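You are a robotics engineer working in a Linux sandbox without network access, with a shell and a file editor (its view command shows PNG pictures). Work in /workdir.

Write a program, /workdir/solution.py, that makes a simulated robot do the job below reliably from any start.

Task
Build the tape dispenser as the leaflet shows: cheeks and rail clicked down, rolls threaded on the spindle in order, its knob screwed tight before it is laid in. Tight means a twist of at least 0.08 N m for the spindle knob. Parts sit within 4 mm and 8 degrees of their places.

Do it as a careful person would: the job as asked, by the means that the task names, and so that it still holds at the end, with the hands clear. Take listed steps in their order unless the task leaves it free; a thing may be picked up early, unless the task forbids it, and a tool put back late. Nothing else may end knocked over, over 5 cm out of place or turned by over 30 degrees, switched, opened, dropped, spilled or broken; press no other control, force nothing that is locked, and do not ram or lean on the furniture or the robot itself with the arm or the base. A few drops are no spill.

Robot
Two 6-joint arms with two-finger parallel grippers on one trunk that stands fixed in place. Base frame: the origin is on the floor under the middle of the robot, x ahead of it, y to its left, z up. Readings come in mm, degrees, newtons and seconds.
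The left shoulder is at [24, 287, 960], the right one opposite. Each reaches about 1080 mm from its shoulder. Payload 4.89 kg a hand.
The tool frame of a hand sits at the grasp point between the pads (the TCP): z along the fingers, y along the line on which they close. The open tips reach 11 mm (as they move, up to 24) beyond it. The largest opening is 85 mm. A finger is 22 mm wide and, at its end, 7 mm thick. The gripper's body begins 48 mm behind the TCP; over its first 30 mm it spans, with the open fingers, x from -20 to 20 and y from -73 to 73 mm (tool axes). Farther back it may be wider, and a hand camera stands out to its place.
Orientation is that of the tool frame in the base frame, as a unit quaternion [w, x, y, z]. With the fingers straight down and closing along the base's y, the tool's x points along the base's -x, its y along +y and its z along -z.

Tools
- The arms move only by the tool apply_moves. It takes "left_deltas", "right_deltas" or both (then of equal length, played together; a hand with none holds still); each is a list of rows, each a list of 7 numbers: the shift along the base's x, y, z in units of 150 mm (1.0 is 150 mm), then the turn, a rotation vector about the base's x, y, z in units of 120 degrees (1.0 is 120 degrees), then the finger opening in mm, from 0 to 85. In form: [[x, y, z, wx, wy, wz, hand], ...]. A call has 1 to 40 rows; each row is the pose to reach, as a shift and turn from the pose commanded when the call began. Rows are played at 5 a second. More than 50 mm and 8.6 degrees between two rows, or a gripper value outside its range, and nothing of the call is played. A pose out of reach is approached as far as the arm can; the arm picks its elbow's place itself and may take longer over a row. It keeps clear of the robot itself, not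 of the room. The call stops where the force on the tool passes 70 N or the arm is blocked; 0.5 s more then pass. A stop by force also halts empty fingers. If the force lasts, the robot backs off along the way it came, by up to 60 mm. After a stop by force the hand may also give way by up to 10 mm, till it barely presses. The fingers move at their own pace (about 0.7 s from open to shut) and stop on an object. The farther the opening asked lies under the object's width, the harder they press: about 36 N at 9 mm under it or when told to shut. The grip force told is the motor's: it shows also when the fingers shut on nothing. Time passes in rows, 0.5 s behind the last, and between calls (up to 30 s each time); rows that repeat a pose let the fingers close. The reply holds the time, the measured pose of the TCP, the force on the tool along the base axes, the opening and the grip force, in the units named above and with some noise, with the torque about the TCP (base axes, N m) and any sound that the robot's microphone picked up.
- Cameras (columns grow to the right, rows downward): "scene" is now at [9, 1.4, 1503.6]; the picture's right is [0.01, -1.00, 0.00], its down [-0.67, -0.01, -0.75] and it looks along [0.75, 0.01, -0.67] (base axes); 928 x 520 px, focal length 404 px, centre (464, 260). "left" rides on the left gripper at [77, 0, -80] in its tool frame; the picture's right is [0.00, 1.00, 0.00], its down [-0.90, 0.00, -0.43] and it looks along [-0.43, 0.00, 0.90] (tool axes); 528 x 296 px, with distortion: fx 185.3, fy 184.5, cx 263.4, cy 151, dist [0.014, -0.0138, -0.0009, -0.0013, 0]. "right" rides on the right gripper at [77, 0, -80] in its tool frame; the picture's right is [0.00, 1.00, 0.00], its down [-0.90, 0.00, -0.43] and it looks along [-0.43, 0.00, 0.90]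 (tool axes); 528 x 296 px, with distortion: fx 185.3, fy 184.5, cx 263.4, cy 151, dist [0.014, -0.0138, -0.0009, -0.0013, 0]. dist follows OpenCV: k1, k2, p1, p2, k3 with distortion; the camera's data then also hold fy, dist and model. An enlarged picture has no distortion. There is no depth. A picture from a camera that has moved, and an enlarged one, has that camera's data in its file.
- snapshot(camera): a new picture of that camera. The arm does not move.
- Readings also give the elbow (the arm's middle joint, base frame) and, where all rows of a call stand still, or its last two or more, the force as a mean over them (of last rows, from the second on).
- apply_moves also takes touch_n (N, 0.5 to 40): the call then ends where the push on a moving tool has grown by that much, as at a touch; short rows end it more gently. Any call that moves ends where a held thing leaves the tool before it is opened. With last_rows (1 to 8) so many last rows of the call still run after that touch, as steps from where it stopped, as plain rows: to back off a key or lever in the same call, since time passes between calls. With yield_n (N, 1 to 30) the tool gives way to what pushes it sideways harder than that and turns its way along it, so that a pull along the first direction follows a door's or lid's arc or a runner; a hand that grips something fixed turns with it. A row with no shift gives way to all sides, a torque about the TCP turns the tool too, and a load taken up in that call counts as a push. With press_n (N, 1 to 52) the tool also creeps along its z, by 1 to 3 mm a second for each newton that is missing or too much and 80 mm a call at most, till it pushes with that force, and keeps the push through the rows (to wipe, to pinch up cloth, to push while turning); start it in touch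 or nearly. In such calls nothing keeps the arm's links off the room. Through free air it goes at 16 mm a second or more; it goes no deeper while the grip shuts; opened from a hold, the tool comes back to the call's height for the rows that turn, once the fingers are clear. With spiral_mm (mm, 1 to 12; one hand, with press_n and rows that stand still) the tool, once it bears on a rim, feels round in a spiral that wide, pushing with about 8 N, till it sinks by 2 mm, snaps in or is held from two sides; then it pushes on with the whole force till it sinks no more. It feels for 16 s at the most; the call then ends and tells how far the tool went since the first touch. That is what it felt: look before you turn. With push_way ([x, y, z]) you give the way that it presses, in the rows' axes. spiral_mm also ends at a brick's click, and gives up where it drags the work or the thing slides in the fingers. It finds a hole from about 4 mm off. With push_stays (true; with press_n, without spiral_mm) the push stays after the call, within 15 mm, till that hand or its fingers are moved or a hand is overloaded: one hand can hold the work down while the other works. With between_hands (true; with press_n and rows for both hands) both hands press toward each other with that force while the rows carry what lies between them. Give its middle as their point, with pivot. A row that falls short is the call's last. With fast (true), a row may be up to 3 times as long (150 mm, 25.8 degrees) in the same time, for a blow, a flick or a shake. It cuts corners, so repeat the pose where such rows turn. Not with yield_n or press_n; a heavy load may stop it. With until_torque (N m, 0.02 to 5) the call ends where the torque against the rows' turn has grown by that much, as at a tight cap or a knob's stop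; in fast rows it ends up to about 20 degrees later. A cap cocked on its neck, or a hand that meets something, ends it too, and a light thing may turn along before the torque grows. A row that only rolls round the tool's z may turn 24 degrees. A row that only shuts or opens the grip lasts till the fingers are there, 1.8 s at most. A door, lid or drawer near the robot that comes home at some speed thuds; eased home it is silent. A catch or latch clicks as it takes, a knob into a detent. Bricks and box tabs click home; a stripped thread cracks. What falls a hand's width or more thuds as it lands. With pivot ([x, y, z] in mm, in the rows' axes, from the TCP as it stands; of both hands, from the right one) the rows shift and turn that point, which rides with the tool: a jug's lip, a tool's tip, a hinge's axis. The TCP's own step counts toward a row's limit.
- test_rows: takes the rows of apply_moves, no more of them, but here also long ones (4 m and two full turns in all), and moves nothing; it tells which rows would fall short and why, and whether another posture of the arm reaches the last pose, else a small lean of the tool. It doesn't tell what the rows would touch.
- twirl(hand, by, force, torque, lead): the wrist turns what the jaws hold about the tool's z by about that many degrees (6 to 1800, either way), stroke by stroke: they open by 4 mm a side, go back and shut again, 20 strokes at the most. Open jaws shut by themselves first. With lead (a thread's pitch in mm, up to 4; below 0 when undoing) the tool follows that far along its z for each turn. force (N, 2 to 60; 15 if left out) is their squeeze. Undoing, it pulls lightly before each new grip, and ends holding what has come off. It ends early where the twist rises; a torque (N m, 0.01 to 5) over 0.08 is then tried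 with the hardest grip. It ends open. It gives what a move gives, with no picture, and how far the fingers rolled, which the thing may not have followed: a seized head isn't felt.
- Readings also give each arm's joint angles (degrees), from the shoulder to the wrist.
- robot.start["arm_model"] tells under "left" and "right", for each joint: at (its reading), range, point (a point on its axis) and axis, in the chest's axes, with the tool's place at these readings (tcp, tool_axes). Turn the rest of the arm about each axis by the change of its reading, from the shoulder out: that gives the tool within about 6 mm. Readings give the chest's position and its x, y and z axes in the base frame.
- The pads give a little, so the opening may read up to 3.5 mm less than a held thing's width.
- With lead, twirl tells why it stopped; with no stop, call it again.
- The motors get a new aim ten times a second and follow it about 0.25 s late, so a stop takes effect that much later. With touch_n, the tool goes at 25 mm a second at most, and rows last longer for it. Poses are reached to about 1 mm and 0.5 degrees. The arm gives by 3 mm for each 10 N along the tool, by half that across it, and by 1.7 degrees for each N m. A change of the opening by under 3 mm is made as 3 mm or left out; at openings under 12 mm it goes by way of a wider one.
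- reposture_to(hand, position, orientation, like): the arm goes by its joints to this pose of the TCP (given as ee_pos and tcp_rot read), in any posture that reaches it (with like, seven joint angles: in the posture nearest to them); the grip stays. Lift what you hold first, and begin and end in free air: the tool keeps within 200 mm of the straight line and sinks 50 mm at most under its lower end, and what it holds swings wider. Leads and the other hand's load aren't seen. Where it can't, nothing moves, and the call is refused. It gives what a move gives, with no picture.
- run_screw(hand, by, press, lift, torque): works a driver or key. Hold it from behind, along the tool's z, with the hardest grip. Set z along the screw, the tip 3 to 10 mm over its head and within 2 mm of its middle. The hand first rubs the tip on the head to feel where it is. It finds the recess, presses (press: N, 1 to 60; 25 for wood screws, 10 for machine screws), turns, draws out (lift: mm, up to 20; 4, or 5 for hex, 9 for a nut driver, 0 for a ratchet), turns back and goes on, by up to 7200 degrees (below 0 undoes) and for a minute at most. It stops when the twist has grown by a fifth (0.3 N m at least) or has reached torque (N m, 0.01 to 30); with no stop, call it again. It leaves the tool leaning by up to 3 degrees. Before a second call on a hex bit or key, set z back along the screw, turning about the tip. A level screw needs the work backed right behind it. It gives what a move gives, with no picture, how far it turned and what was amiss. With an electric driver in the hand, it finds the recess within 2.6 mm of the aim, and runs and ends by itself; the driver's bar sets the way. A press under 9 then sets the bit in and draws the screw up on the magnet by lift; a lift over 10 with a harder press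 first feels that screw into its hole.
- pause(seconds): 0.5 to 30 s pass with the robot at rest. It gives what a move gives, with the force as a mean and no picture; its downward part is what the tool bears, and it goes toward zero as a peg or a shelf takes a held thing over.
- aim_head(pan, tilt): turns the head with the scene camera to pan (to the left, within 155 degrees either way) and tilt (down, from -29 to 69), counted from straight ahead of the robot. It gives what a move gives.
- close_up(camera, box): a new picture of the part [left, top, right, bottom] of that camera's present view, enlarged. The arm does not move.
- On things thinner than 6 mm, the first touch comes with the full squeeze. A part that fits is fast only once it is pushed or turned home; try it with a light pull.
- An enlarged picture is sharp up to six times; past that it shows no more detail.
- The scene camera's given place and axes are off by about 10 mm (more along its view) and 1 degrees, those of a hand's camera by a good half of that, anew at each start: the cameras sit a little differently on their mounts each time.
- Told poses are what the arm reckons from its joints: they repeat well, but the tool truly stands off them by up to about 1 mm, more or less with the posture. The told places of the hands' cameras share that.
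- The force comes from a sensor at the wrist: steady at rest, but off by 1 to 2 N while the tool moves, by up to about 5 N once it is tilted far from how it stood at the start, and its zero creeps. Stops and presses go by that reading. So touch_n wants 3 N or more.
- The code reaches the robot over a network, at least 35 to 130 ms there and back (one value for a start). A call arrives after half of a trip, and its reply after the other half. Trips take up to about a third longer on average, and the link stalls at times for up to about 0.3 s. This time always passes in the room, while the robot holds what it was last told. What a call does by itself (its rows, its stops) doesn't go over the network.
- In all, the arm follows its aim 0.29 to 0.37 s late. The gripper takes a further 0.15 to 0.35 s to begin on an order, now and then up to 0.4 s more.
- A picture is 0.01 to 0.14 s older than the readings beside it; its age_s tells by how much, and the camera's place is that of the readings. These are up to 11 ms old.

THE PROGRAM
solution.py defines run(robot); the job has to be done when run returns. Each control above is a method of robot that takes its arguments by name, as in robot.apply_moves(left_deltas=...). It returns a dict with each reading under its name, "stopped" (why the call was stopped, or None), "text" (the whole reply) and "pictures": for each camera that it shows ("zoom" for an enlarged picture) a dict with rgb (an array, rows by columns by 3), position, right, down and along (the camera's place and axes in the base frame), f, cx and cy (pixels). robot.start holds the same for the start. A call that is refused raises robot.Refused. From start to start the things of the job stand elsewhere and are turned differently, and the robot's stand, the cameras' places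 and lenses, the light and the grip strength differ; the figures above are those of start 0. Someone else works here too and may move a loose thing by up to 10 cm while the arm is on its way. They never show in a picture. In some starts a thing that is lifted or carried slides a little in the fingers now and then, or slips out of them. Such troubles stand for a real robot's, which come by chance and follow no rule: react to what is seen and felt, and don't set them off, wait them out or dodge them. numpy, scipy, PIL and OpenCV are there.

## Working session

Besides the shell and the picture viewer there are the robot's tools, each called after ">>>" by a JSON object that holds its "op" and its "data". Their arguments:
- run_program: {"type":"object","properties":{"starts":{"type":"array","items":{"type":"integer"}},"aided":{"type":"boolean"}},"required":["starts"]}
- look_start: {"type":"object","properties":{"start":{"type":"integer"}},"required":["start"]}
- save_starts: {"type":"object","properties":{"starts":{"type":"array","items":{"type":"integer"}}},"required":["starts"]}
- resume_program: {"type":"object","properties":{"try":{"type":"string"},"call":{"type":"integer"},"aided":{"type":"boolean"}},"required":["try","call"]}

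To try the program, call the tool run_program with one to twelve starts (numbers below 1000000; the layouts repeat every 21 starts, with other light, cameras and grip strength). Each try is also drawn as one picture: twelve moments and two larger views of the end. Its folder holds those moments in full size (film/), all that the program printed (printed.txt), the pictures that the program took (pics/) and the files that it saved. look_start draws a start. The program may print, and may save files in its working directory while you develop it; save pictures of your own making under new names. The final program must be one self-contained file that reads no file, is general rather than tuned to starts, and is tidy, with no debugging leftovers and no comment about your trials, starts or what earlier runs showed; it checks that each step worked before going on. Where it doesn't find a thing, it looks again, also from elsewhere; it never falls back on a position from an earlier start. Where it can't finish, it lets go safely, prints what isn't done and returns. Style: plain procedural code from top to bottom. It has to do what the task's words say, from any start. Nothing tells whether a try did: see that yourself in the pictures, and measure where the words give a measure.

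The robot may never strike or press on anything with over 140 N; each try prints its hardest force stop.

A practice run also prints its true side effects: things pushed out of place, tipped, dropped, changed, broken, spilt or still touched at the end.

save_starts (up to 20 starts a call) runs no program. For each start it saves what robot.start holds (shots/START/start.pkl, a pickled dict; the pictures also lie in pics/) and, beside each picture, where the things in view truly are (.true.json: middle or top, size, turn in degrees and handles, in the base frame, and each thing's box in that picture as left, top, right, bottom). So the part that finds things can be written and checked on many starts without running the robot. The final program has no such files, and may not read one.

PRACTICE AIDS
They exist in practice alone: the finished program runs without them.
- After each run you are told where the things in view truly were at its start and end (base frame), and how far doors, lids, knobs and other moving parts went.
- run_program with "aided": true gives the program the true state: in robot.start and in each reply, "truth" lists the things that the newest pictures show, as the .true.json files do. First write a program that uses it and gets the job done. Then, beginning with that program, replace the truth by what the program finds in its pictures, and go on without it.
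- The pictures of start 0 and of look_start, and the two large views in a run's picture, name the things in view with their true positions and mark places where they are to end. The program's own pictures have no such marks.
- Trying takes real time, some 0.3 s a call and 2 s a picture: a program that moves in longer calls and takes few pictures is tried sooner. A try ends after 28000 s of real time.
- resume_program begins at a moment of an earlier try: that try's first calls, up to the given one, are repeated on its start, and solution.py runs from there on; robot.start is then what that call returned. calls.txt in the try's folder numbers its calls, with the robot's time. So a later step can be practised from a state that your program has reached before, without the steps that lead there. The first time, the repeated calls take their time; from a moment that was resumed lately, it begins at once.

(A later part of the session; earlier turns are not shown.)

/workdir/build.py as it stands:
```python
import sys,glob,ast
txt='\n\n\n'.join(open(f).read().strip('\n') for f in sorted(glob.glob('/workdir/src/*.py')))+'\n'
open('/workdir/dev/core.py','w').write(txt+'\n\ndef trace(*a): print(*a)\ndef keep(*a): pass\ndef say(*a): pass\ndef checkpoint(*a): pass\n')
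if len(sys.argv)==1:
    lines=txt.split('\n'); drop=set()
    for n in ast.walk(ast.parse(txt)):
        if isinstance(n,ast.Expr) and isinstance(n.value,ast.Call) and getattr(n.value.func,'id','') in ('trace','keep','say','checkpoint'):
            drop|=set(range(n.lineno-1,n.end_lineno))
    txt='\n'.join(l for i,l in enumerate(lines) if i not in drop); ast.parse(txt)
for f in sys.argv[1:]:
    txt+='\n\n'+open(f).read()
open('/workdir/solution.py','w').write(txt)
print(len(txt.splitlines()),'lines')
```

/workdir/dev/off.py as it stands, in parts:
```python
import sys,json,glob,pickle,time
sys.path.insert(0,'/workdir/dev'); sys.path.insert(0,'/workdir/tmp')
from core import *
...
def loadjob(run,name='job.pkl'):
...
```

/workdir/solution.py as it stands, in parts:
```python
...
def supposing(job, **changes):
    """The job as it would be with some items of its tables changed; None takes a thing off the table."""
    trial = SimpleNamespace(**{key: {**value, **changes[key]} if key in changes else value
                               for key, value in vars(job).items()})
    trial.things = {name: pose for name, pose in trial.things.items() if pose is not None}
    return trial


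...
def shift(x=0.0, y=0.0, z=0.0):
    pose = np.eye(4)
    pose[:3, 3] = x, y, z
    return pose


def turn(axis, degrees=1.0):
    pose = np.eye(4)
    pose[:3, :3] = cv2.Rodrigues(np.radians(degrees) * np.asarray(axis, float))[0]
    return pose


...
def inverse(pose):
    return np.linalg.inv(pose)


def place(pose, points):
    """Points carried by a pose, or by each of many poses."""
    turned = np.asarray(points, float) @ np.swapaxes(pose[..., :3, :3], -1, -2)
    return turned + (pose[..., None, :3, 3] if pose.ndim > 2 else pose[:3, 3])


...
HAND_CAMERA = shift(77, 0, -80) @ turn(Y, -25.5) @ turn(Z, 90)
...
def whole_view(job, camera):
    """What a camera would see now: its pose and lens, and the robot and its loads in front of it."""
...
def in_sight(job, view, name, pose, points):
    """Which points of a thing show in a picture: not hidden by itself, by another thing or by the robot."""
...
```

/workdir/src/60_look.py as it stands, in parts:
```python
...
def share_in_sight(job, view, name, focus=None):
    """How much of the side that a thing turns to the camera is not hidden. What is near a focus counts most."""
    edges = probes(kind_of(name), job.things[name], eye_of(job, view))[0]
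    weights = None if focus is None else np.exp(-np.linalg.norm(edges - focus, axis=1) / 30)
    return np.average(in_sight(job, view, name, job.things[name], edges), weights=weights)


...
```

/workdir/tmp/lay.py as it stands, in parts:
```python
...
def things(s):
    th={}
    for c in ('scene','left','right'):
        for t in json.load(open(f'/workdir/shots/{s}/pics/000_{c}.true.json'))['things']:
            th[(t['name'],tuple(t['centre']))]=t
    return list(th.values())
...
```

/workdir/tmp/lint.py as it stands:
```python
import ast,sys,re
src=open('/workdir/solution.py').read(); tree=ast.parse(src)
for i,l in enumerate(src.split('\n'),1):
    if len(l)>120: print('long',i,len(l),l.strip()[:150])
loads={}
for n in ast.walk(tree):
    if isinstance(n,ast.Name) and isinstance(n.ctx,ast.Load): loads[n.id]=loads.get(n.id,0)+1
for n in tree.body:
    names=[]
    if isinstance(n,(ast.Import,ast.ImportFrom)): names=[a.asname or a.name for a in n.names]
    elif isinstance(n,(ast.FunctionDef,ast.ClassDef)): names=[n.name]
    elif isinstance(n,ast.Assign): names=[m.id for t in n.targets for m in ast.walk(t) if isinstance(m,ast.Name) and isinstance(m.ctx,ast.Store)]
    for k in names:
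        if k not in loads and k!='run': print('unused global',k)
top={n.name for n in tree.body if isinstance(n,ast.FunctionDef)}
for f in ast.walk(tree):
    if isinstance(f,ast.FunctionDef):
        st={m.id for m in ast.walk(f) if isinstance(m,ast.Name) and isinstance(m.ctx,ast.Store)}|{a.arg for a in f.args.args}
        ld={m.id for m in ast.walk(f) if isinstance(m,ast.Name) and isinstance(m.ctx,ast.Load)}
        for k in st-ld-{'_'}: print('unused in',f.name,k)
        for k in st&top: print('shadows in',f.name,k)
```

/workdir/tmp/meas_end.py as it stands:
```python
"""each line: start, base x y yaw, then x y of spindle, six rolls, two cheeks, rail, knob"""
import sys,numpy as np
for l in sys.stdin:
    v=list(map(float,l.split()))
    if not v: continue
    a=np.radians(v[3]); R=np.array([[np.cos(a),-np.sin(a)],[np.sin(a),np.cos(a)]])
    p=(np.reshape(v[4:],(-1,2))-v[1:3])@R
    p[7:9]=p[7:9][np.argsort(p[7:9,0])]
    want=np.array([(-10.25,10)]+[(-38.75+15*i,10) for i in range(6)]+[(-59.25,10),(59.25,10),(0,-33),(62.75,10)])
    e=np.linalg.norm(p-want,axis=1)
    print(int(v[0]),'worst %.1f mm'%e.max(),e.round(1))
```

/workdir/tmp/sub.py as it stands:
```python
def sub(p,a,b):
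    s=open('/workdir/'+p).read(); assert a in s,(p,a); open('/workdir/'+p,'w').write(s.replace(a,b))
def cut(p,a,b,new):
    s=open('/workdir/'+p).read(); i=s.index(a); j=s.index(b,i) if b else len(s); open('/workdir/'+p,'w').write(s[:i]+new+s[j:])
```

>>> {"op": "run_program", "data": {"starts": [903,904,908,916,919,920]}}

```text
start 903: the program ran to its end; ended at 1099 s after 399 calls; force stops 0; side effects: none; picture: runs/075_start903/film.png
truly, at the start (base frame, mm): dispenser base middle [968.0, 3.0, 755.0], turned -85.0 degrees; tape spindle middle [859.0, 18.0, 809.0], turned -135.0 degrees; pink tape roll middle [912.0, -177.0, 747.0], turned 11.0 degrees; orange tape roll middle [845.0, -69.0, 747.0], turned -108.0 degrees; yellow tape roll middle [940.0, -281.0, 747.0], turned 46.0 degrees; green tape roll middle [759.0, -73.0, 747.0], turned 88.0 degrees; teal tape roll middle [731.0, -244.0, 747.0], turned 18.0 degrees; purple tape roll middle [773.0, -157.0, 747.0], turned -5.0 degrees; dispenser cheek middle [823.0, 139.0, 747.0], turned 111.0 degrees; dispenser cheek middle [770.0, 38.0, 747.0], turned -143.0 degrees; tape rail middle [966.0, 326.0, 747.0], turned 169.0 degrees; spindle knob middle [730.0, 123.0, 756.0], turned -52.0 degrees; red pen barrel middle [805.0, 350.0, 805.0], turned 180.0 degrees; green ink cartridge middle [755.0, 350.0, 775.0], turned 180.0 degrees; blue pen barrel middle [805.0, 400.0, 805.0], turned 180.0 degrees; red ink cartridge middle [755.0, 400.0, 775.0], turned 180.0 degrees
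truly, at the end (base frame, mm): dispenser base middle [925.0, 3.0, 755.0], turned -94.0 degrees; tape spindle middle [936.0, 13.0, 797.0], turned -4.0 degrees; pink tape roll middle [938.0, 42.0, 796.0], turned 176.0 degrees; orange tape roll middle [937.0, 27.0, 796.0], turned -4.0 degrees; yellow tape roll middle [936.0, 9.0, 796.0], turned 176.0 degrees; green tape roll middle [935.0, -6.0, 796.0], turned 176.0 degrees; teal tape roll middle [934.0, -21.0, 796.0], turned 177.0 degrees; purple tape roll middle [933.0, -36.0, 796.0], turned 176.0 degrees; dispenser cheek middle [931.0, -56.0, 787.0], turned 86.0 degrees; dispenser cheek middle [939.0, 61.0, 787.0], turned 87.0 degrees; tape rail middle [892.0, 5.0, 773.0], turned -94.0 degrees; spindle knob middle [932.0, -60.0, 797.0], turned 176.0 degrees
Setback: the roll pink caught on the barrel.
The tape dispenser is built.

start 904: the program ran to its end; ended at 994 s after 350 calls; force stops 0; side effects: none; picture: runs/075_start904/film.png
truly, at the start (base frame, mm): dispenser base middle [803.0, -88.0, 755.0], turned -177.0 degrees; tape spindle middle [669.0, 133.0, 809.0], turned 91.0 degrees; pink tape roll middle [1075.0, -371.0, 747.0], turned 62.0 degrees; orange tape roll middle [722.0, 12.0, 747.0], turned 148.0 degrees; yellow tape roll middle [913.0, -206.0, 747.0], turned 4.0 degrees; green tape roll middle [748.0, -208.0, 747.0], turned -80.0 degrees; teal tape roll middle [838.0, -247.0, 747.0], turned -91.0 degrees; purple tape roll middle [745.0, -295.0, 747.0], turned -4.0 degrees; dispenser cheek middle [815.0, 131.0, 747.0], turned 132.0 degrees; dispenser cheek middle [922.0, 21.0, 747.0], turned -141.0 degrees; tape rail middle [735.0, 133.0, 747.0], turned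 100.0 degrees; spindle knob middle [797.0, 51.0, 756.0], turned 112.0 degrees; green ink cartridge middle [705.0, 250.0, 775.0], turned -180.0 degrees; red pen barrel middle [755.0, 250.0, 805.0], turned 180.0 degrees; red ink cartridge middle [705.0, 300.0, 775.0], turned -180.0 degrees; blue pen barrel middle [755.0, 300.0, 805.0], turned 180.0 degrees
truly, at the end (base frame, mm): dispenser base middle [803.0, -88.0, 755.0], turned -177.0 degrees; tape spindle middle [815.0, -97.0, 797.0], turned 93.0 degrees; pink tape roll middle [844.0, -95.0, 796.0], turned 93.0 degrees; orange tape roll middle [829.0, -96.0, 796.0], turned -87.0 degrees; yellow tape roll middle [811.0, -98.0, 796.0], turned 93.0 degrees; green tape roll middle [796.0, -98.0, 796.0], turned -87.0 degrees; teal tape roll middle [781.0, -99.0, 796.0], turned -88.0 degrees; purple tape roll middle [766.0, -100.0, 796.0], turned 93.0 degrees; dispenser cheek middle [863.0, -95.0, 787.0], turned 3.0 degrees; dispenser cheek middle [745.0, -102.0, 787.0], turned 4.0 degrees; tape rail middle [801.0, -55.0, 773.0], turned -177.0 degrees; spindle knob middle [742.0, -102.0, 797.0], turned -87.0 degrees; blue ink cartridge middle [705.0, 350.0, 775.0], turned -180.0 degrees
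The tape dispenser is built.

start 908: the program ran to its end; ended at 1115 s after 375 calls; force stops 0; side effects: none; picture: runs/075_start908/film.png
truly, at the start (base frame, mm): dispenser base middle [900.0, 59.0, 755.0], turned -88.0 degrees; tape spindle middle [722.0, 214.0, 809.0], turned 133.0 degrees; pink tape roll middle [696.0, -147.0, 747.0], turned -38.0 degrees; orange tape roll middle [844.0, -224.0, 747.0], turned 104.0 degrees; yellow tape roll middle [1018.0, -258.0, 747.0], turned 66.0 degrees; green tape roll middle [759.0, 114.0, 747.0], turned 138.0 degrees; teal tape roll middle [771.0, -250.0, 747.0], turned -106.0 degrees; purple tape roll middle [925.0, -123.0, 747.0], turned 169.0 degrees; dispenser cheek middle [786.0, -82.0, 747.0], turned -82.0 degrees; dispenser cheek middle [903.0, 290.0, 747.0], turned 69.0 degrees; tape rail middle [775.0, 37.0, 747.0], turned 1.0 degrees; spindle knob middle [700.0, -24.0, 756.0], turned 76.0 degrees; green ink cartridge middle [705.0, 350.0, 775.0], turned 180.0 degrees; red pen barrel middle [755.0, 350.0, 805.0], turned 180.0 degrees; red ink cartridge middle [705.0, 400.0, 775.0], turned 180.0 degrees; blue pen barrel middle [755.0, 400.0, 805.0], turned 180.0 degrees
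truly, at the end (base frame, mm): dispenser base middle [860.0, 57.0, 755.0], turned -88.0 degrees; tape spindle middle [869.0, 67.0, 797.0], turned 3.0 degrees; pink tape roll middle [868.0, 96.0, 796.0], turned -177.0 degrees; orange tape roll middle [868.0, 81.0, 796.0], turned 3.0 degrees; yellow tape roll middle [870.0, 63.0, 796.0], turned 3.0 degrees; green tape roll middle [870.0, 48.0, 796.0], turned 3.0 degrees; teal tape roll middle [871.0, 33.0, 796.0], turned 2.0 degrees; purple tape roll middle [872.0, 18.0, 796.0], turned 2.0 degrees; dispenser cheek middle [867.0, 116.0, 787.0], turned 93.0 degrees; dispenser cheek middle [872.0, -2.0, 787.0], turned -87.0 degrees; tape rail middle [827.0, 55.0, 773.0], turned -88.0 degrees; spindle knob middle [873.0, -6.0, 797.0], turned 3.0 degrees; green ink cartridge middle [705.0, 350.0, 775.0], turned 180.0 degrees
Setback: the left arm was stopped: stopped in row 13 (left hand): the held thing left the tool; the commanded pose is now the measured one.
The tape dispenser is built.

start 916: the program ran to its end; ended at 1016 s after 362 calls; force stops 0; side effects: none; picture: runs/075_start916/film.png
truly, at the start (base frame, mm): dispenser base middle [636.0, 66.0, 755.0], turned 46.0 degrees; tape spindle middle [450.0, 129.0, 809.0], turned 138.0 degrees; pink tape roll middle [517.0, -110.0, 747.0], turned -50.0 degrees; orange tape roll middle [366.0, -72.0, 747.0], turned 88.0 degrees; yellow tape roll middle [408.0, -140.0, 747.0], turned 48.0 degrees; green tape roll middle [320.0, -13.0, 747.0], turned -156.0 degrees; teal tape roll middle [536.0, -228.0, 747.0], turned 60.0 degrees; purple tape roll middle [788.0, 173.0, 747.0], turned -16.0 degrees; dispenser cheek middle [470.0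, 37.0, 747.0], turned -145.0 degrees; dispenser cheek middle [571.0, 223.0, 747.0], turned 127.0 degrees; tape rail middle [670.0, 236.0, 747.0], turned 45.0 degrees; spindle knob middle [441.0, -42.0, 756.0], turned -135.0 degrees; leaflet middle [768.0, -97.0, 873.0], turned -135.0 degrees; red pen barrel middle [781.0, 350.0, 805.0], turned 135.0 degrees; green ink cartridge middle [746.0, 385.0, 775.0], turned 135.0 degrees; blue pen barrel middle [817.0, 385.0, 805.0], turned 135.0 degrees
truly, at the end (base frame, mm): dispenser base middle [637.0, 66.0, 755.0], turned 46.0 degrees; tape spindle middle [622.0, 65.0, 797.0], turned -45.0 degrees; pink tape roll middle [602.0, 45.0, 796.0], turned 135.0 degrees; orange tape roll middle [613.0, 55.0, 796.0], turned -45.0 degrees; yellow tape roll middle [623.0, 66.0, 796.0], turned -40.0 degrees; green tape roll middle [636.0, 79.0, 796.0], turned -45.0 degrees; teal tape roll middle [647.0, 90.0, 796.0], turned -44.0 degrees; purple tape roll middle [657.0, 101.0, 796.0], turned 135.0 degrees; dispenser cheek middle [671.0, 115.0, 787.0], turned -134.0 degrees; dispenser cheek middle [588.0, 31.0, 787.0], turned -135.0 degrees; tape rail middle [660.0, 43.0, 773.0], turned 45.0 degrees; spindle knob middle [674.0, 118.0, 797.0], turned -45.0 degrees
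The tape dispenser is built.

start 919: the program ran to its end; ended at 1092 s after 389 calls; force stops 0; side effects: none; picture: runs/075_start919/film.png
truly, at the start (base frame, mm): dispenser base middle [901.0, 101.0, 755.0], turned -93.0 degrees; tape spindle middle [762.0, 146.0, 809.0], turned 107.0 degrees; pink tape roll middle [778.0, -74.0, 747.0], turned -11.0 degrees; orange tape roll middle [676.0, -41.0, 747.0], turned -59.0 degrees; yellow tape roll middle [931.0, -152.0, 747.0], turned 74.0 degrees; green tape roll middle [776.0, 59.0, 747.0], turned 44.0 degrees; teal tape roll middle [674.0, 50.0, 747.0], turned 167.0 degrees; purple tape roll middle [924.0, -68.0, 747.0], turned -158.0 degrees; dispenser cheek middle [919.0, 262.0, 747.0], turned 159.0 degrees; dispenser cheek middle [820.0, 248.0, 747.0], turned 168.0 degrees; tape rail middle [741.0, 344.0, 747.0], turned -72.0 degrees; spindle knob middle [847.0, -167.0, 756.0], turned 93.0 degrees; red pen barrel middle [755.0, 450.0, 805.0], turned 180.0 degrees; green ink cartridge middle [705.0, 450.0, 775.0], turned 180.0 degrees; blue pen barrel middle [755.0, 500.0, 805.0], turned 180.0 degrees; red ink cartridge middle [705.0, 500.0, 775.0], turned 180.0 degrees
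truly, at the end (base frame, mm): dispenser base middle [862.0, 98.0, 755.0], turned -93.0 degrees; tape spindle middle [872.0, 109.0, 797.0], turned 177.0 degrees; pink tape roll middle [874.0, 137.0, 796.0], turned 177.0 degrees; orange tape roll middle [873.0, 122.0, 796.0], turned 177.0 degrees; yellow tape roll middle [872.0, 105.0, 796.0], turned -2.0 degrees; green tape roll middle [871.0, 90.0, 796.0], turned 177.0 degrees; teal tape roll middle [870.0, 75.0, 796.0], turned -3.0 degrees; purple tape roll middle [870.0, 59.0, 796.0], turned -3.0 degrees; dispenser cheek middle [869.0, 38.0, 787.0], turned 87.0 degrees; dispenser cheek middle [875.0, 156.0, 787.0], turned 87.0 degrees; tape rail middle [829.0, 99.0, 773.0], turned 87.0 degrees; spindle knob middle [869.0, 35.0, 797.0], turned -3.0 degrees
The tape dispenser is built.

start 920: the program ran to its end; ended at 1129 s after 400 calls; force stops 0; side effects: none; picture: runs/075_start920/film.png
truly, at the start (base frame, mm): dispenser base middle [950.0, -40.0, 755.0], turned -90.0 degrees; tape spindle middle [720.0, 10.0, 809.0], turned 49.0 degrees; pink tape roll middle [742.0, -67.0, 747.0], turned -150.0 degrees; orange tape roll middle [828.0, -170.0, 747.0], turned 134.0 degrees; yellow tape roll middle [955.0, -291.0, 747.0], turned -109.0 degrees; green tape roll middle [866.0, -67.0, 747.0], turned -85.0 degrees; teal tape roll middle [841.0, -285.0, 747.0], turned 69.0 degrees; purple tape roll middle [729.0, -253.0, 747.0], turned -87.0 degrees; dispenser cheek middle [904.0, 107.0, 747.0], turned 126.0 degrees; dispenser cheek middle [925.0, 216.0, 747.0], turned 73.0 degrees; tape rail middle [763.0, 130.0, 747.0], turned 74.0 degrees; spindle knob middle [802.0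, 18.0, 756.0], turned 25.0 degrees; green ink cartridge middle [755.0, 300.0, 775.0], turned 180.0 degrees; red pen barrel middle [805.0, 300.0, 805.0], turned 180.0 degrees; red ink cartridge middle [755.0, 350.0, 775.0], turned 180.0 degrees; blue pen barrel middle [805.0, 350.0, 805.0], turned 180.0 degrees
truly, at the end (base frame, mm): dispenser base middle [911.0, -38.0, 755.0], turned -90.0 degrees; tape spindle middle [921.0, -27.0, 797.0], turned 180.0 degrees; pink tape roll middle [921.0, 1.0, 796.0], turned 0.0 degrees; orange tape roll middle [921.0, -14.0, 796.0], turned 0.0 degrees; yellow tape roll middle [921.0, -31.0, 796.0], turned -1.0 degrees; green tape roll middle [921.0, -46.0, 796.0], turned -180.0 degrees; teal tape roll middle [921.0, -62.0, 796.0], turned 179.0 degrees; purple tape roll middle [921.0, -77.0, 796.0], turned -3.0 degrees; dispenser cheek middle [921.0, 21.0, 787.0], turned 90.0 degrees; dispenser cheek middle [921.0, -97.0, 787.0], turned 90.0 degrees; tape rail middle [878.0, -38.0, 773.0], turned -90.0 degrees; spindle knob middle [921.0, -101.0, 797.0], turned 180.0 degrees
Setback: Weights sum to zero, can't be normalized.
The tape dispenser is built.
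```

```bash
cd /workdir; grep -n "np.average" src/*.py; cat runs/075_start920/printed.txt; cat runs/075_start903/printed.txt; grep -n "pause" runs/075_start920/calls.txt | tr '\n' ';' | cut -c1-900; echo; sed -n '/^def in_sight/,/^def [a-z_]*(.*):$/p;/^def hidden_by/,/^$/p' src/50_vision.py | head -50
```

```text
src/60_look.py:299:    return np.average(in_sight(job, view, name, job.things[name], edges), weights=weights)
Setback: Weights sum to zero, can't be normalized.
The tape dispenser is built.
Setback: the roll pink caught on the barrel.
The tape dispenser is built.
62:62 226.1 s pause;66:66 235.0 s pause;68:68 237.4 s pause;97:97 302.7 s pause;103:103 319.3 s pause;105:105 321.7 s pause;133:133 384.0 s pause;163:163 449.8 s pause;168:168 461.5 s pause;170:170 464.0 s pause;178:178 482.8 s pause;181:181 488.8 s pause;183:183 491.2 s pause;230:230 590.4 s pause;249:249 631.2 s pause;269:269 676.0 s pause;289:289 718.3 s pause;308:308 757.7 s pause;327:327 795.7 s pause;348:348 842.5 s pause;355:355 854.0 s pause;362:362 1032.1 s pause;364:364 1034.5 s pause;388:388 1093.8 s pause;400:400 1128.9 s pause;

def hidden_by(kind, pose, eye, points):
    """Which points a thing hides from the camera."""
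    rays, hidden = unit(eye[:3, 3] - points), np.zeros(len(points), bool)
    for solid in SHAPES[kind]:
        frame = inverse(pose @ solid.frame)
        starts, ways = place(frame, points), rays @ frame[:3, :3].T + 1e-9
        bounds = np.sort([(solid.low - starts) / ways, (solid.high - starts) / ways], 0)
        enter, leave = np.maximum(bounds[0].max(1), 0.0), bounds[1].min(1)
        crossing = np.flatnonzero((leave > enter + 0.5) & ~hidden)
        if not len(crossing):
            continue
        lengths = np.linspace(enter[crossing], leave[crossing], 26, axis=1)[:, 1:-1, None]
        inner = (starts[crossing, None] + lengths * ways[crossing, None]).reshape(-1, 3)
        flat = np.column_stack([np.hypot(*inner[:, :2].T), inner[:, 2]]) if solid.round else inner[:, :2]
        hidden[crossing] = (outline_distance(solid.outline, flat, solid.round) < -0.03).reshape(-1, 24).any(1)
    return hidden

def in_sight(job, view, name, pose, points):
    """Which points of a thing show in a picture: not hidden by itself, by another thing or by the robot."""
    eye = eye_of(job, view)
    seen = in_picture(view, project(view, eye, points)[0]) & ~behind_robot(view, eye, points)
    for other, at in {**job.things, **view.loads, name: pose}.items():
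        if kind_of(other) not in ("table", "wall"):
            seen[seen] = ~hidden_by(kind_of(other), at, eye, points[seen])
    return seen


def smoothed(view, blur):
```

View /workdir/runs/075_start920/film.png

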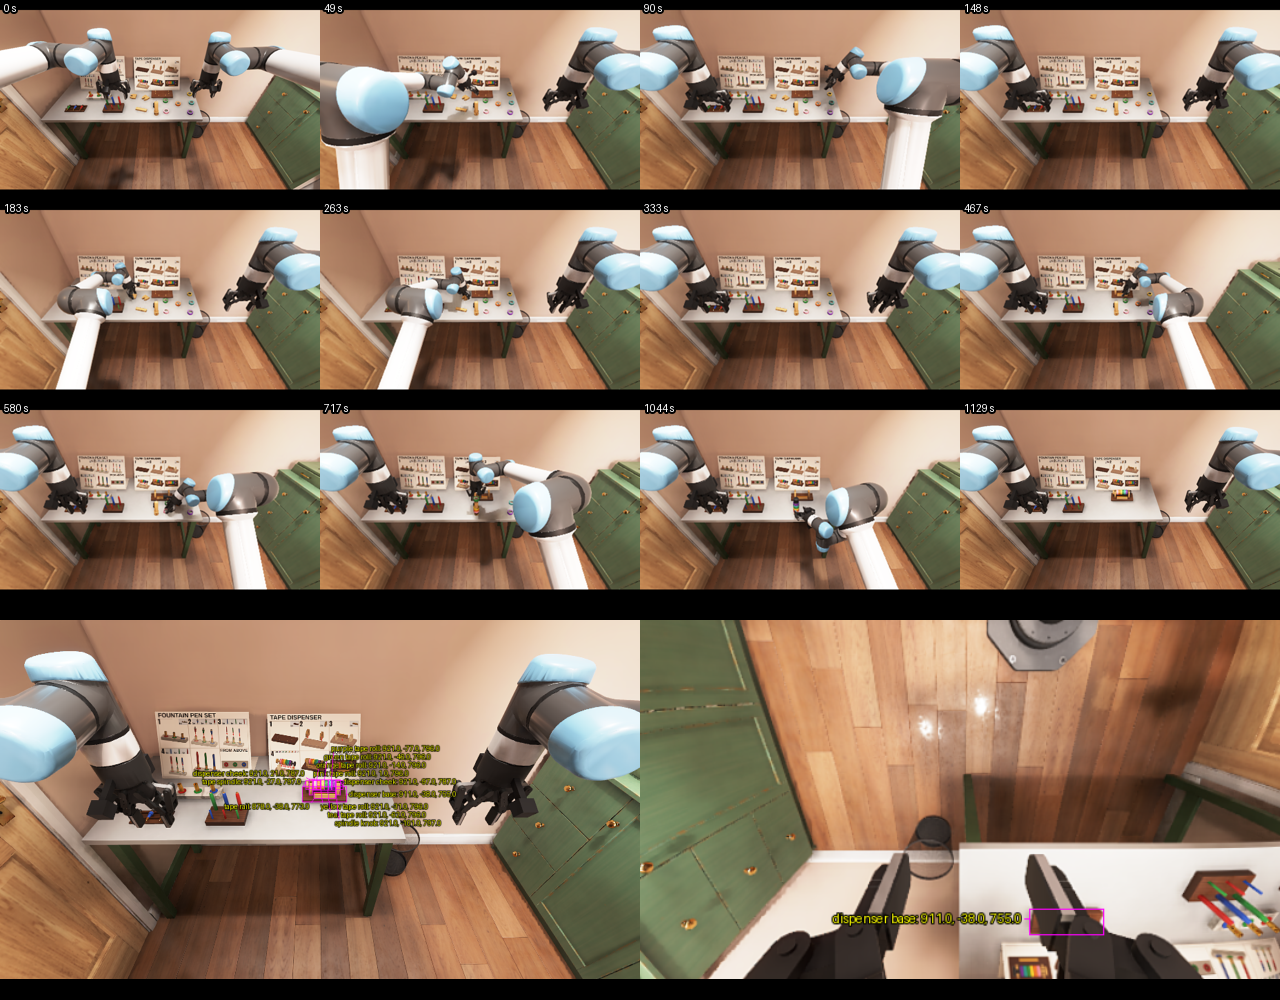

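```bash
cd /workdir && cat > tmp/t4.py <<'EOF'
import sys; sys.path.insert(0,'/workdir/dev')
from off import *
job=loadjob('069_start815',sorted([f.split('/')[-1] for f in glob.glob('/workdir/runs/069_start815/c*.pkl')],key=lambda f:int(f[1:-4]))[2])
base=job.things['base']; bad=0; n=0
for p in [(59,10+y,z) for y in (-20,15,20) for z in (10,25,35,50)]+[(0,0,200)]:
    eye=shift(*place(base,p))@turn(Y,150); tool=eye@inverse(HAND_CAMERA@job.mounts['right'])
    trial=supposing(job,tool={'right':tool}); n+=1
    try: r=share_in_sight(trial,whole_view(trial,'right'),'base',place(base,(0,-33,40)))
    except Exception as e: bad+=1; last=repr(e)
print(bad,'of',n,bad and last, round(float(r),2))
EOF
python tmp/t4.py; cd tmp && cat > p1.py <<'EOF'
from sub import *
sub('src/60_look.py','''    weights = None if focus is None else np.exp(-np.linalg.norm(edges - focus, axis=1) / 30)
    return np.average(in_sight(job, view, name, job.things[name], edges), weights=weights)
''','''    weights = np.ones(len(edges)) if focus is None else np.exp(-np.linalg.norm(edges - focus, axis=1) / 30)
    return weights[in_sight(job, view, name, job.things[name], edges)].sum() / max(weights.sum(), 1e-12)
''')
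EOF
python p1.py; cd /workdir; python build.py; python tmp/t4.py; python tmp/lint.py; awk 'length>120' solution.py | wc -l; grep -h "BUG" runs/0[5-7]*/printed.txt | sort | uniq -c; grep -h "Setback" runs/06[0-9]*/printed.txt runs/07*/printed.txt | sed -e 's/cheek \(one\|two\)\|roll [a-z]*\|rail\|knob\|spindle\|base/X/' -e 's/left\|right/H/g' -e 's/[0-9]\+/N/g' | cut -c1-110 | sort | uniq -c | sort -rn
```

```text
12 of 13 ZeroDivisionError("Weights sum to zero, can't be normalized") 0.85
2412 lines
0 of 13 0 0.85
0
     10 BUG NameError("name 'worth' is not defined")
     19 Setback: the X is not where it was.
     12 Setback: the H arm was stopped: stopped in row N (H hand): the held thing H the tool; the commanded pose is no
     10 Setback: the H arm fell short by N mm and N degrees.
      7 Setback: there is no way to handle the X.
      1 Setback: the fingers closed to N mm at the X.
      1 Setback: the X caught on the barrel.
      1 Setback: the H arm was stopped: stopped in row N (H hand): the force on the tool changed by as much as was ask
      1 Setback: Weights sum to zero, can't be normalized.
```

```bash
cd /workdir && grep -l "BUG" runs/0[5-7]*/printed.txt; cat tmp/lint.py | head -30; cp solution.py tmp/final_e.py; md5sum solution.py
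```

```text
runs/050_start505/printed.txt
import ast,sys,re
src=open('/workdir/solution.py').read(); tree=ast.parse(src)
for i,l in enumerate(src.split('\n'),1):
    if len(l)>120: print('long',i,len(l),l.strip()[:150])
loads={}
for n in ast.walk(tree):
    if isinstance(n,ast.Name) and isinstance(n.ctx,ast.Load): loads[n.id]=loads.get(n.id,0)+1
for n in tree.body:
    names=[]
    if isinstance(n,(ast.Import,ast.ImportFrom)): names=[a.asname or a.name for a in n.names]
    elif isinstance(n,(ast.FunctionDef,ast.ClassDef)): names=[n.name]
    elif isinstance(n,ast.Assign): names=[m.id for t in n.targets for m in ast.walk(t) if isinstance(m,ast.Name) and isinstance(m.ctx,ast.Store)]
    for k in names:
        if k not in loads and k!='run': print('unused global',k)
top={n.name for n in tree.body if isinstance(n,ast.FunctionDef)}
for f in ast.walk(tree):
    if isinstance(f,ast.FunctionDef):
        st={m.id for m in ast.walk(f) if isinstance(m,ast.Name) and isinstance(m.ctx,ast.Store)}|{a.arg for a in f.args.args}
        ld={m.id for m in ast.walk(f) if isinstance(m,ast.Name) and isinstance(m.ctx,ast.Load)}
        for k in st-ld-{'_'}: print('unused in',f.name,k)
        for k in st&top: print('shadows in',f.name,k)
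821b285fe7f740e7990bcafb702b5dd9  solution.py
```

>>> {"op": "run_program", "data": {"starts": [924,926,930,933,941,942]}}

```text
start 924: the program ran to its end; ended at 1131 s after 395 calls; force stops 0; side effects: none; picture: runs/076_start924/film.png
truly, at the start (base frame, mm): dispenser base middle [968.0, 3.0, 755.0], turned -85.0 degrees; tape spindle middle [859.0, 18.0, 809.0], turned -135.0 degrees; pink tape roll middle [912.0, -177.0, 747.0], turned 11.0 degrees; orange tape roll middle [845.0, -69.0, 747.0], turned -108.0 degrees; yellow tape roll middle [940.0, -281.0, 747.0], turned 46.0 degrees; green tape roll middle [759.0, -73.0, 747.0], turned 88.0 degrees; teal tape roll middle [731.0, -244.0, 747.0], turned 18.0 degrees; purple tape roll middle [773.0, -157.0, 747.0], turned -5.0 degrees; dispenser cheek middle [823.0, 139.0, 747.0], turned 111.0 degrees; dispenser cheek middle [770.0, 38.0, 747.0], turned -143.0 degrees; tape rail middle [966.0, 326.0, 747.0], turned 169.0 degrees; spindle knob middle [730.0, 123.0, 756.0], turned -52.0 degrees; red pen barrel middle [805.0, 350.0, 805.0], turned 180.0 degrees; green ink cartridge middle [755.0, 350.0, 775.0], turned 180.0 degrees; blue pen barrel middle [805.0, 400.0, 805.0], turned 180.0 degrees; red ink cartridge middle [755.0, 400.0, 775.0], turned 180.0 degrees
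truly, at the end (base frame, mm): dispenser base middle [930.0, 3.0, 755.0], turned -94.0 degrees; tape spindle middle [941.0, 14.0, 797.0], turned -4.0 degrees; pink tape roll middle [943.0, 42.0, 796.0], turned 176.0 degrees; orange tape roll middle [942.0, 27.0, 796.0], turned 176.0 degrees; yellow tape roll middle [941.0, 10.0, 796.0], turned 175.0 degrees; green tape roll middle [940.0, -5.0, 797.0], turned -5.0 degrees; teal tape roll middle [938.0, -20.0, 796.0], turned -5.0 degrees; purple tape roll middle [937.0, -35.0, 797.0], turned 176.0 degrees; dispenser cheek middle [935.0, -57.0, 787.0], turned 86.0 degrees; dispenser cheek middle [944.0, 61.0, 787.0], turned -94.0 degrees; tape rail middle [897.0, 5.0, 773.0], turned -94.0 degrees; spindle knob middle [935.0, -59.0, 797.0], turned 176.0 degrees
Setback: the left arm was stopped: stopped in row 14 (left hand): the force on the tool changed by as much as was asked; the commanded pose now lies on the row's line, as far along as the tool got.
The tape dispenser is built.

start 926: the program ran to its end; ended at 1011 s after 347 calls; force stops 0; side effects: none; picture: runs/076_start926/film.png
truly, at the start (base frame, mm): dispenser base middle [845.0, -63.0, 755.0], turned 82.0 degrees; tape spindle middle [746.0, -85.0, 809.0], turned 82.0 degrees; pink tape roll middle [1002.0, -243.0, 747.0], turned 35.0 degrees; orange tape roll middle [735.0, 34.0, 747.0], turned -97.0 degrees; yellow tape roll middle [854.0, -236.0, 747.0], turned 73.0 degrees; green tape roll middle [686.0, 137.0, 747.0], turned 39.0 degrees; teal tape roll middle [750.0, -229.0, 747.0], turned 14.0 degrees; purple tape roll middle [672.0, -213.0, 747.0], turned -109.0 degrees; dispenser cheek middle [1044.0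, 264.0, 747.0], turned 72.0 degrees; dispenser cheek middle [733.0, 256.0, 747.0], turned -1.0 degrees; tape rail middle [868.0, 183.0, 747.0], turned 109.0 degrees; spindle knob middle [744.0, -157.0, 756.0], turned 40.0 degrees; red pen barrel middle [755.0, 350.0, 805.0], turned 180.0 degrees; green ink cartridge middle [705.0, 350.0, 775.0], turned 180.0 degrees; blue pen barrel middle [755.0, 400.0, 805.0], turned 180.0 degrees; red ink cartridge middle [705.0, 400.0, 775.0], turned 180.0 degrees
truly, at the end (base frame, mm): dispenser base middle [845.0, -63.0, 755.0], turned 82.0 degrees; tape spindle middle [834.0, -71.0, 797.0], turned 172.0 degrees; pink tape roll middle [830.0, -100.0, 796.0], turned 172.0 degrees; orange tape roll middle [832.0, -85.0, 796.0], turned -8.0 degrees; yellow tape roll middle [834.0, -67.0, 796.0], turned 172.0 degrees; green tape roll middle [837.0, -53.0, 796.0], turned 172.0 degrees; teal tape roll middle [839.0, -37.0, 796.0], turned 172.0 degrees; purple tape roll middle [841.0, -22.0, 797.0], turned -8.0 degrees; dispenser cheek middle [826.0, -120.0, 787.0], turned -98.0 degrees; dispenser cheek middle [843.0, -3.0, 787.0], turned -98.0 degrees; tape rail middle [877.0, -68.0, 773.0], turned 82.0 degrees; spindle knob middle [845.0, 1.0, 797.0], turned 172.0 degrees; green ink cartridge middle [705.0, 350.0, 775.0], turned 180.0 degrees
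The tape dispenser is built.

start 930: the program ran to its end; ended at 978 s after 352 calls; force stops 0; side effects: none; picture: runs/076_start930/film.png
truly, at the start (base frame, mm): dispenser base middle [671.0, -1.0, 755.0], turned -136.0 degrees; tape spindle middle [785.0, 122.0, 809.0], turned -61.0 degrees; pink tape roll middle [374.0, 37.0, 747.0], turned -136.0 degrees; orange tape roll middle [366.0, -44.0, 747.0], turned 37.0 degrees; yellow tape roll middle [505.0, -182.0, 747.0], turned 92.0 degrees; green tape roll middle [509.0, -47.0, 747.0], turned 150.0 degrees; teal tape roll middle [470.0, 56.0, 747.0], turned -8.0 degrees; purple tape roll middle [564.0, -140.0, 747.0], turned 141.0 degrees; dispenser cheek middle [886.0, 197.0, 747.0], turned 44.0 degrees; dispenser cheek middle [523.0, 195.0, 747.0], turned 169.0 degrees; tape rail middle [575.0, 47.0, 747.0], turned 48.0 degrees; spindle knob middle [623.0, 156.0, 756.0], turned -26.0 degrees; leaflet middle [773.0, -123.0, 873.0], turned -135.0 degrees; red pen barrel middle [781.0, 350.0, 805.0], turned 135.0 degrees; green ink cartridge middle [746.0, 385.0, 775.0], turned 135.0 degrees; blue pen barrel middle [817.0, 385.0, 805.0], turned 135.0 degrees
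truly, at the end (base frame, mm): dispenser base middle [671.0, -1.0, 755.0], turned -137.0 degrees; tape spindle middle [686.0, -1.0, 797.0], turned -47.0 degrees; pink tape roll middle [707.0, 19.0, 796.0], turned -47.0 degrees; orange tape roll middle [696.0, 9.0, 796.0], turned 133.0 degrees; yellow tape roll middle [685.0, -2.0, 796.0], turned -47.0 degrees; green tape roll middle [672.0, -14.0, 796.0], turned -47.0 degrees; teal tape roll middle [661.0, -24.0, 796.0], turned 133.0 degrees; purple tape roll middle [650.0, -35.0, 796.0], turned -47.0 degrees; dispenser cheek middle [720.0, 32.0, 787.0], turned 43.0 degrees; dispenser cheek middle [634.0, -49.0, 787.0], turned 43.0 degrees; tape rail middle [648.0, 23.0, 773.0], turned -137.0 degrees; spindle knob middle [632.0, -51.0, 797.0], turned 133.0 degrees
The tape dispenser is built.

start 933: the program ran to its end; ended at 1279 s after 426 calls; force stops 0; side effects: none; picture: runs/076_start933/film.png
truly, at the start (base frame, mm): dispenser base middle [919.0, 29.0, 755.0], turned -95.0 degrees; tape spindle middle [807.0, 11.0, 809.0], turned -120.0 degrees; pink tape roll middle [686.0, -164.0, 747.0], turned 62.0 degrees; orange tape roll middle [783.0, -79.0, 747.0], turned -137.0 degrees; yellow tape roll middle [887.0, -165.0, 747.0], turned -28.0 degrees; green tape roll middle [812.0, -183.0, 747.0], turned -162.0 degrees; teal tape roll middle [674.0, 117.0, 747.0], turned 76.0 degrees; purple tape roll middle [679.0, -77.0, 747.0], turned -102.0 degrees; dispenser cheek middle [833.0, 321.0, 747.0], turned 44.0 degrees; dispenser cheek middle [765.0, 143.0, 747.0], turned -93.0 degrees; tape rail middle [877.0, 203.0, 747.0], turned 116.0 degrees; spindle knob middle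 [676.0, 9.0, 756.0], turned -145.0 degrees; green ink cartridge middle [705.0, 400.0, 775.0], turned 180.0 degrees; red pen barrel middle [755.0, 400.0, 805.0], turned 180.0 degrees; red ink cartridge middle [705.0, 450.0, 775.0], turned 180.0 degrees; blue pen barrel middle [755.0, 450.0, 805.0], turned 180.0 degrees
truly, at the end (base frame, mm): dispenser base middle [919.0, 29.0, 755.0], turned -95.0 degrees; tape spindle middle [930.0, 40.0, 797.0], turned -5.0 degrees; pink tape roll middle [933.0, 68.0, 796.0], turned 175.0 degrees; orange tape roll middle [932.0, 53.0, 796.0], turned -5.0 degrees; yellow tape roll middle [930.0, 36.0, 796.0], turned 175.0 degrees; green tape roll middle [929.0, 21.0, 796.0], turned -6.0 degrees; teal tape roll middle [927.0, 6.0, 796.0], turned 174.0 degrees; purple tape roll middle [926.0, -9.0, 796.0], turned -5.0 degrees; dispenser cheek middle [923.0, -30.0, 787.0], turned 85.0 degrees; dispenser cheek middle [934.0, 87.0, 787.0], turned -96.0 degrees; tape rail middle [886.0, 32.0, 773.0], turned -95.0 degrees; spindle knob middle [923.0, -33.0, 797.0], turned -6.0 degrees
Setback: the cheek one is not where it was.
Setback: the left arm was stopped: stopped in row 7 (left hand): the held thing left the tool; the commanded pose is now the measured one.
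The tape dispenser is built.

start 941: the program ran to its end; ended at 1413 s after 513 calls; force stops 0; side effects: none; picture: runs/076_start941/film.png
truly, at the start (base frame, mm): dispenser base middle [950.0, -40.0, 755.0], turned -90.0 degrees; tape spindle middle [720.0, 10.0, 809.0], turned 49.0 degrees; pink tape roll middle [742.0, -67.0, 747.0], turned -150.0 degrees; orange tape roll middle [828.0, -170.0, 747.0], turned 134.0 degrees; yellow tape roll middle [955.0, -291.0, 747.0], turned -109.0 degrees; green tape roll middle [866.0, -67.0, 747.0], turned -85.0 degrees; teal tape roll middle [841.0, -285.0, 747.0], turned 69.0 degrees; purple tape roll middle [729.0, -253.0, 747.0], turned -87.0 degrees; dispenser cheek middle [904.0, 107.0, 747.0], turned 126.0 degrees; dispenser cheek middle [925.0, 216.0, 747.0], turned 73.0 degrees; tape rail middle [763.0, 130.0, 747.0], turned 74.0 degrees; spindle knob middle [802.0, 18.0, 756.0], turned 25.0 degrees; red pen barrel middle [805.0, 300.0, 805.0], turned 180.0 degrees; green ink cartridge middle [755.0, 300.0, 775.0], turned 180.0 degrees; blue pen barrel middle [805.0, 350.0, 805.0], turned 180.0 degrees; red ink cartridge middle [755.0, 350.0, 775.0], turned 180.0 degrees
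truly, at the end (base frame, mm): dispenser base middle [911.0, -39.0, 755.0], turned -90.0 degrees; tape spindle middle [921.0, -30.0, 797.0], turned 180.0 degrees; pink tape roll middle [921.0, -1.0, 796.0], turned 0.0 degrees; orange tape roll middle [921.0, -16.0, 796.0], turned 0.0 degrees; yellow tape roll middle [921.0, -33.0, 796.0], turned -1.0 degrees; green tape roll middle [921.0, -48.0, 796.0], turned -1.0 degrees; teal tape roll middle [921.0, -64.0, 796.0], turned 180.0 degrees; purple tape roll middle [921.0, -80.0, 796.0], turned -1.0 degrees; dispenser cheek middle [921.0, 19.0, 787.0], turned 89.0 degrees; dispenser cheek middle [920.0, -99.0, 787.0], turned 90.0 degrees; tape rail middle [878.0, -39.0, 774.0], turned 90.0 degrees; spindle knob middle [921.0, -104.0, 797.0], turned 180.0 degrees
Setback: the roll pink is not where it was.
Setback: the knob does not go into its place.
Setback: the knob is not where it was.
The tape dispenser is built.

start 942: the program ran to its end; ended at 994 s after 353 calls; force stops 0; side effects: none; picture: runs/076_start942/film.png
truly, at the start (base frame, mm): dispenser base middle [658.0, 77.0, 755.0], turned -134.0 degrees; tape spindle middle [608.0, 163.0, 809.0], turned -156.0 degrees; pink tape roll middle [411.0, 21.0, 747.0], turned 149.0 degrees; orange tape roll middle [574.0, -211.0, 747.0], turned 76.0 degrees; yellow tape roll middle [464.0, -72.0, 747.0], turned -123.0 degrees; green tape roll middle [541.0, -10.0, 747.0], turned -118.0 degrees; teal tape roll middle [500.0, 144.0, 747.0], turned -130.0 degrees; purple tape roll middle [478.0, 58.0, 747.0], turned -77.0 degrees; dispenser cheek middle [644.0, 310.0, 747.0], turned 153.0 degrees; dispenser cheek middle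 [530.0, 244.0, 747.0], turned -119.0 degrees; tape rail middle [830.0, 319.0, 747.0], turned -126.0 degrees; spindle knob middle [778.0, 181.0, 756.0], turned -92.0 degrees; red pen barrel middle [781.0, 421.0, 805.0], turned 135.0 degrees; green ink cartridge middle [746.0, 456.0, 775.0], turned 135.0 degrees; leaflet middle [789.0, -29.0, 873.0], turned -136.0 degrees; blue pen barrel middle [817.0, 456.0, 805.0], turned 135.0 degrees
truly, at the end (base frame, mm): dispenser base middle [658.0, 76.0, 755.0], turned -134.0 degrees; tape spindle middle [674.0, 77.0, 797.0], turned 136.0 degrees; pink tape roll middle [694.0, 98.0, 796.0], turned 136.0 degrees; orange tape roll middle [683.0, 87.0, 796.0], turned 136.0 degrees; yellow tape roll middle [671.0, 75.0, 796.0], turned -44.0 degrees; green tape roll middle [661.0, 64.0, 796.0], turned -44.0 degrees; teal tape roll middle [650.0, 53.0, 796.0], turned -42.0 degrees; purple tape roll middle [639.0, 42.0, 796.0], turned -44.0 degrees; dispenser cheek middle [707.0, 111.0, 787.0], turned 46.0 degrees; dispenser cheek middle [624.0, 27.0, 787.0], turned 45.0 degrees; tape rail middle [635.0, 100.0, 773.0], turned 46.0 degrees; spindle knob middle [622.0, 25.0, 797.0], turned -44.0 degrees
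Setback: the left arm was stopped: stopped in row 8 (left hand): the held thing left the tool; the commanded pose is now the measured one.
The tape dispenser is built.
```

```bash
cd /workdir && md5sum solution.py && python tmp/meas_end.py <<'EOF'
924 930 3 -94 941 14 943 42 942 27 941 10 940 -5 938 -20 937 -35 935 -57 944 61 897 5 935 -59
926 845 -63 82 834 -71 830 -100 832 -85 834 -67 837 -53 839 -37 841 -22 826 -120 843 -3 877 -68 845 1
930 671 -1 -137 686 -1 707 19 696 9 685 -2 672 -14 661 -24 650 -35 720 32 634 -49 648 23 632 -51
933 919 29 -95 930 40 933 68 932 53 930 36 929 21 927 6 926 -9 923 -30 934 87 886 32 923 -33
941 911 -39 -90 921 -30 921 -1 921 -16 921 -33 921 -48 921 -64 921 -80 921 19 920 -99 878 -39 921 -104
942 658 76 -134 674 77 694 98 683 87 671 75 661 64 650 53 639 42 707 111 624 27 635 100 622 25
EOF
ls runs/076_start941 runs/076_start941/film; head -3 runs/076_start941/calls.txt; awk '{print $4}' runs/076_start941/calls.txt | sort | uniq -c; grep -n "pause\|twirl" runs/076_start941/calls.txt | cut -d: -f2 | awk '{printf "%s@%s%s ", $1,$2,($4=="twirl"?"T":"")}'
```

```text
821b285fe7f740e7990bcafb702b5dd9  solution.py
924 worst 1.5 mm [1.5 1.1 1.1 1.1 1.2 1.2 1.2 0.4 0.9 0.3 1.4]
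926 worst 3.8 mm [0.8 0.3 0.2 3.3 2.6 3.7 3.8 0.9 0.3 0.8 1.3]
930 worst 2.4 mm [0.8 1.2 1.4 0.9 1.9 1.7 2.4 1.2 0.6 0.5 0.1]
933 worst 1.7 mm [1.7 1.4 1.6 0.9 1.1 1.  1.  0.2 1.2 0.2 1.5]
941 worst 4.8 mm [1.2 0.8 0.8 2.8 2.8 3.8 4.8 1.2 1.3 0.  2.2]
942 worst 2.2 mm [1.8 2.2 1.6 0.4 0.6 0.9 1.4 0.9 0.6 1.3 1.2]
runs/076_start941:
calls.txt
film
film.png
pics
printed.txt
solution.py

runs/076_start941/film:
00_0s.png
01_66s.png
02_140s.png
03_184s.png
04_263s.png
05_369s.png
06_504s.png
07_656s.png
08_910s.png
09_1023s.png
10_1210s.png
11_1413s.png
1 2.9 s apply_moves
2 5.3 s apply_moves
3 5.4 s snapshot
    320 apply_moves
    157 close_up
     28 pause
      5 snapshot
      3 twirl
56@197.8 60@206.6 62@208.9 91@271.4 96@282.4 98@284.8 131@352.3 137@365.7 139@368.0 184@472.1 211@536.9 230@575.8 250@617.1 269@655.7 288@693.5 307@730.9 356@844.5 363@855.6 373@888.6 383@922.3 388@947.5 408@992.3 460@1128.2 467@1139.4 469@1209.9T 470@1275.8T 471@1312.3T 473@1315.5 475@1317.8 500@1376.8 513@1412.6 
```

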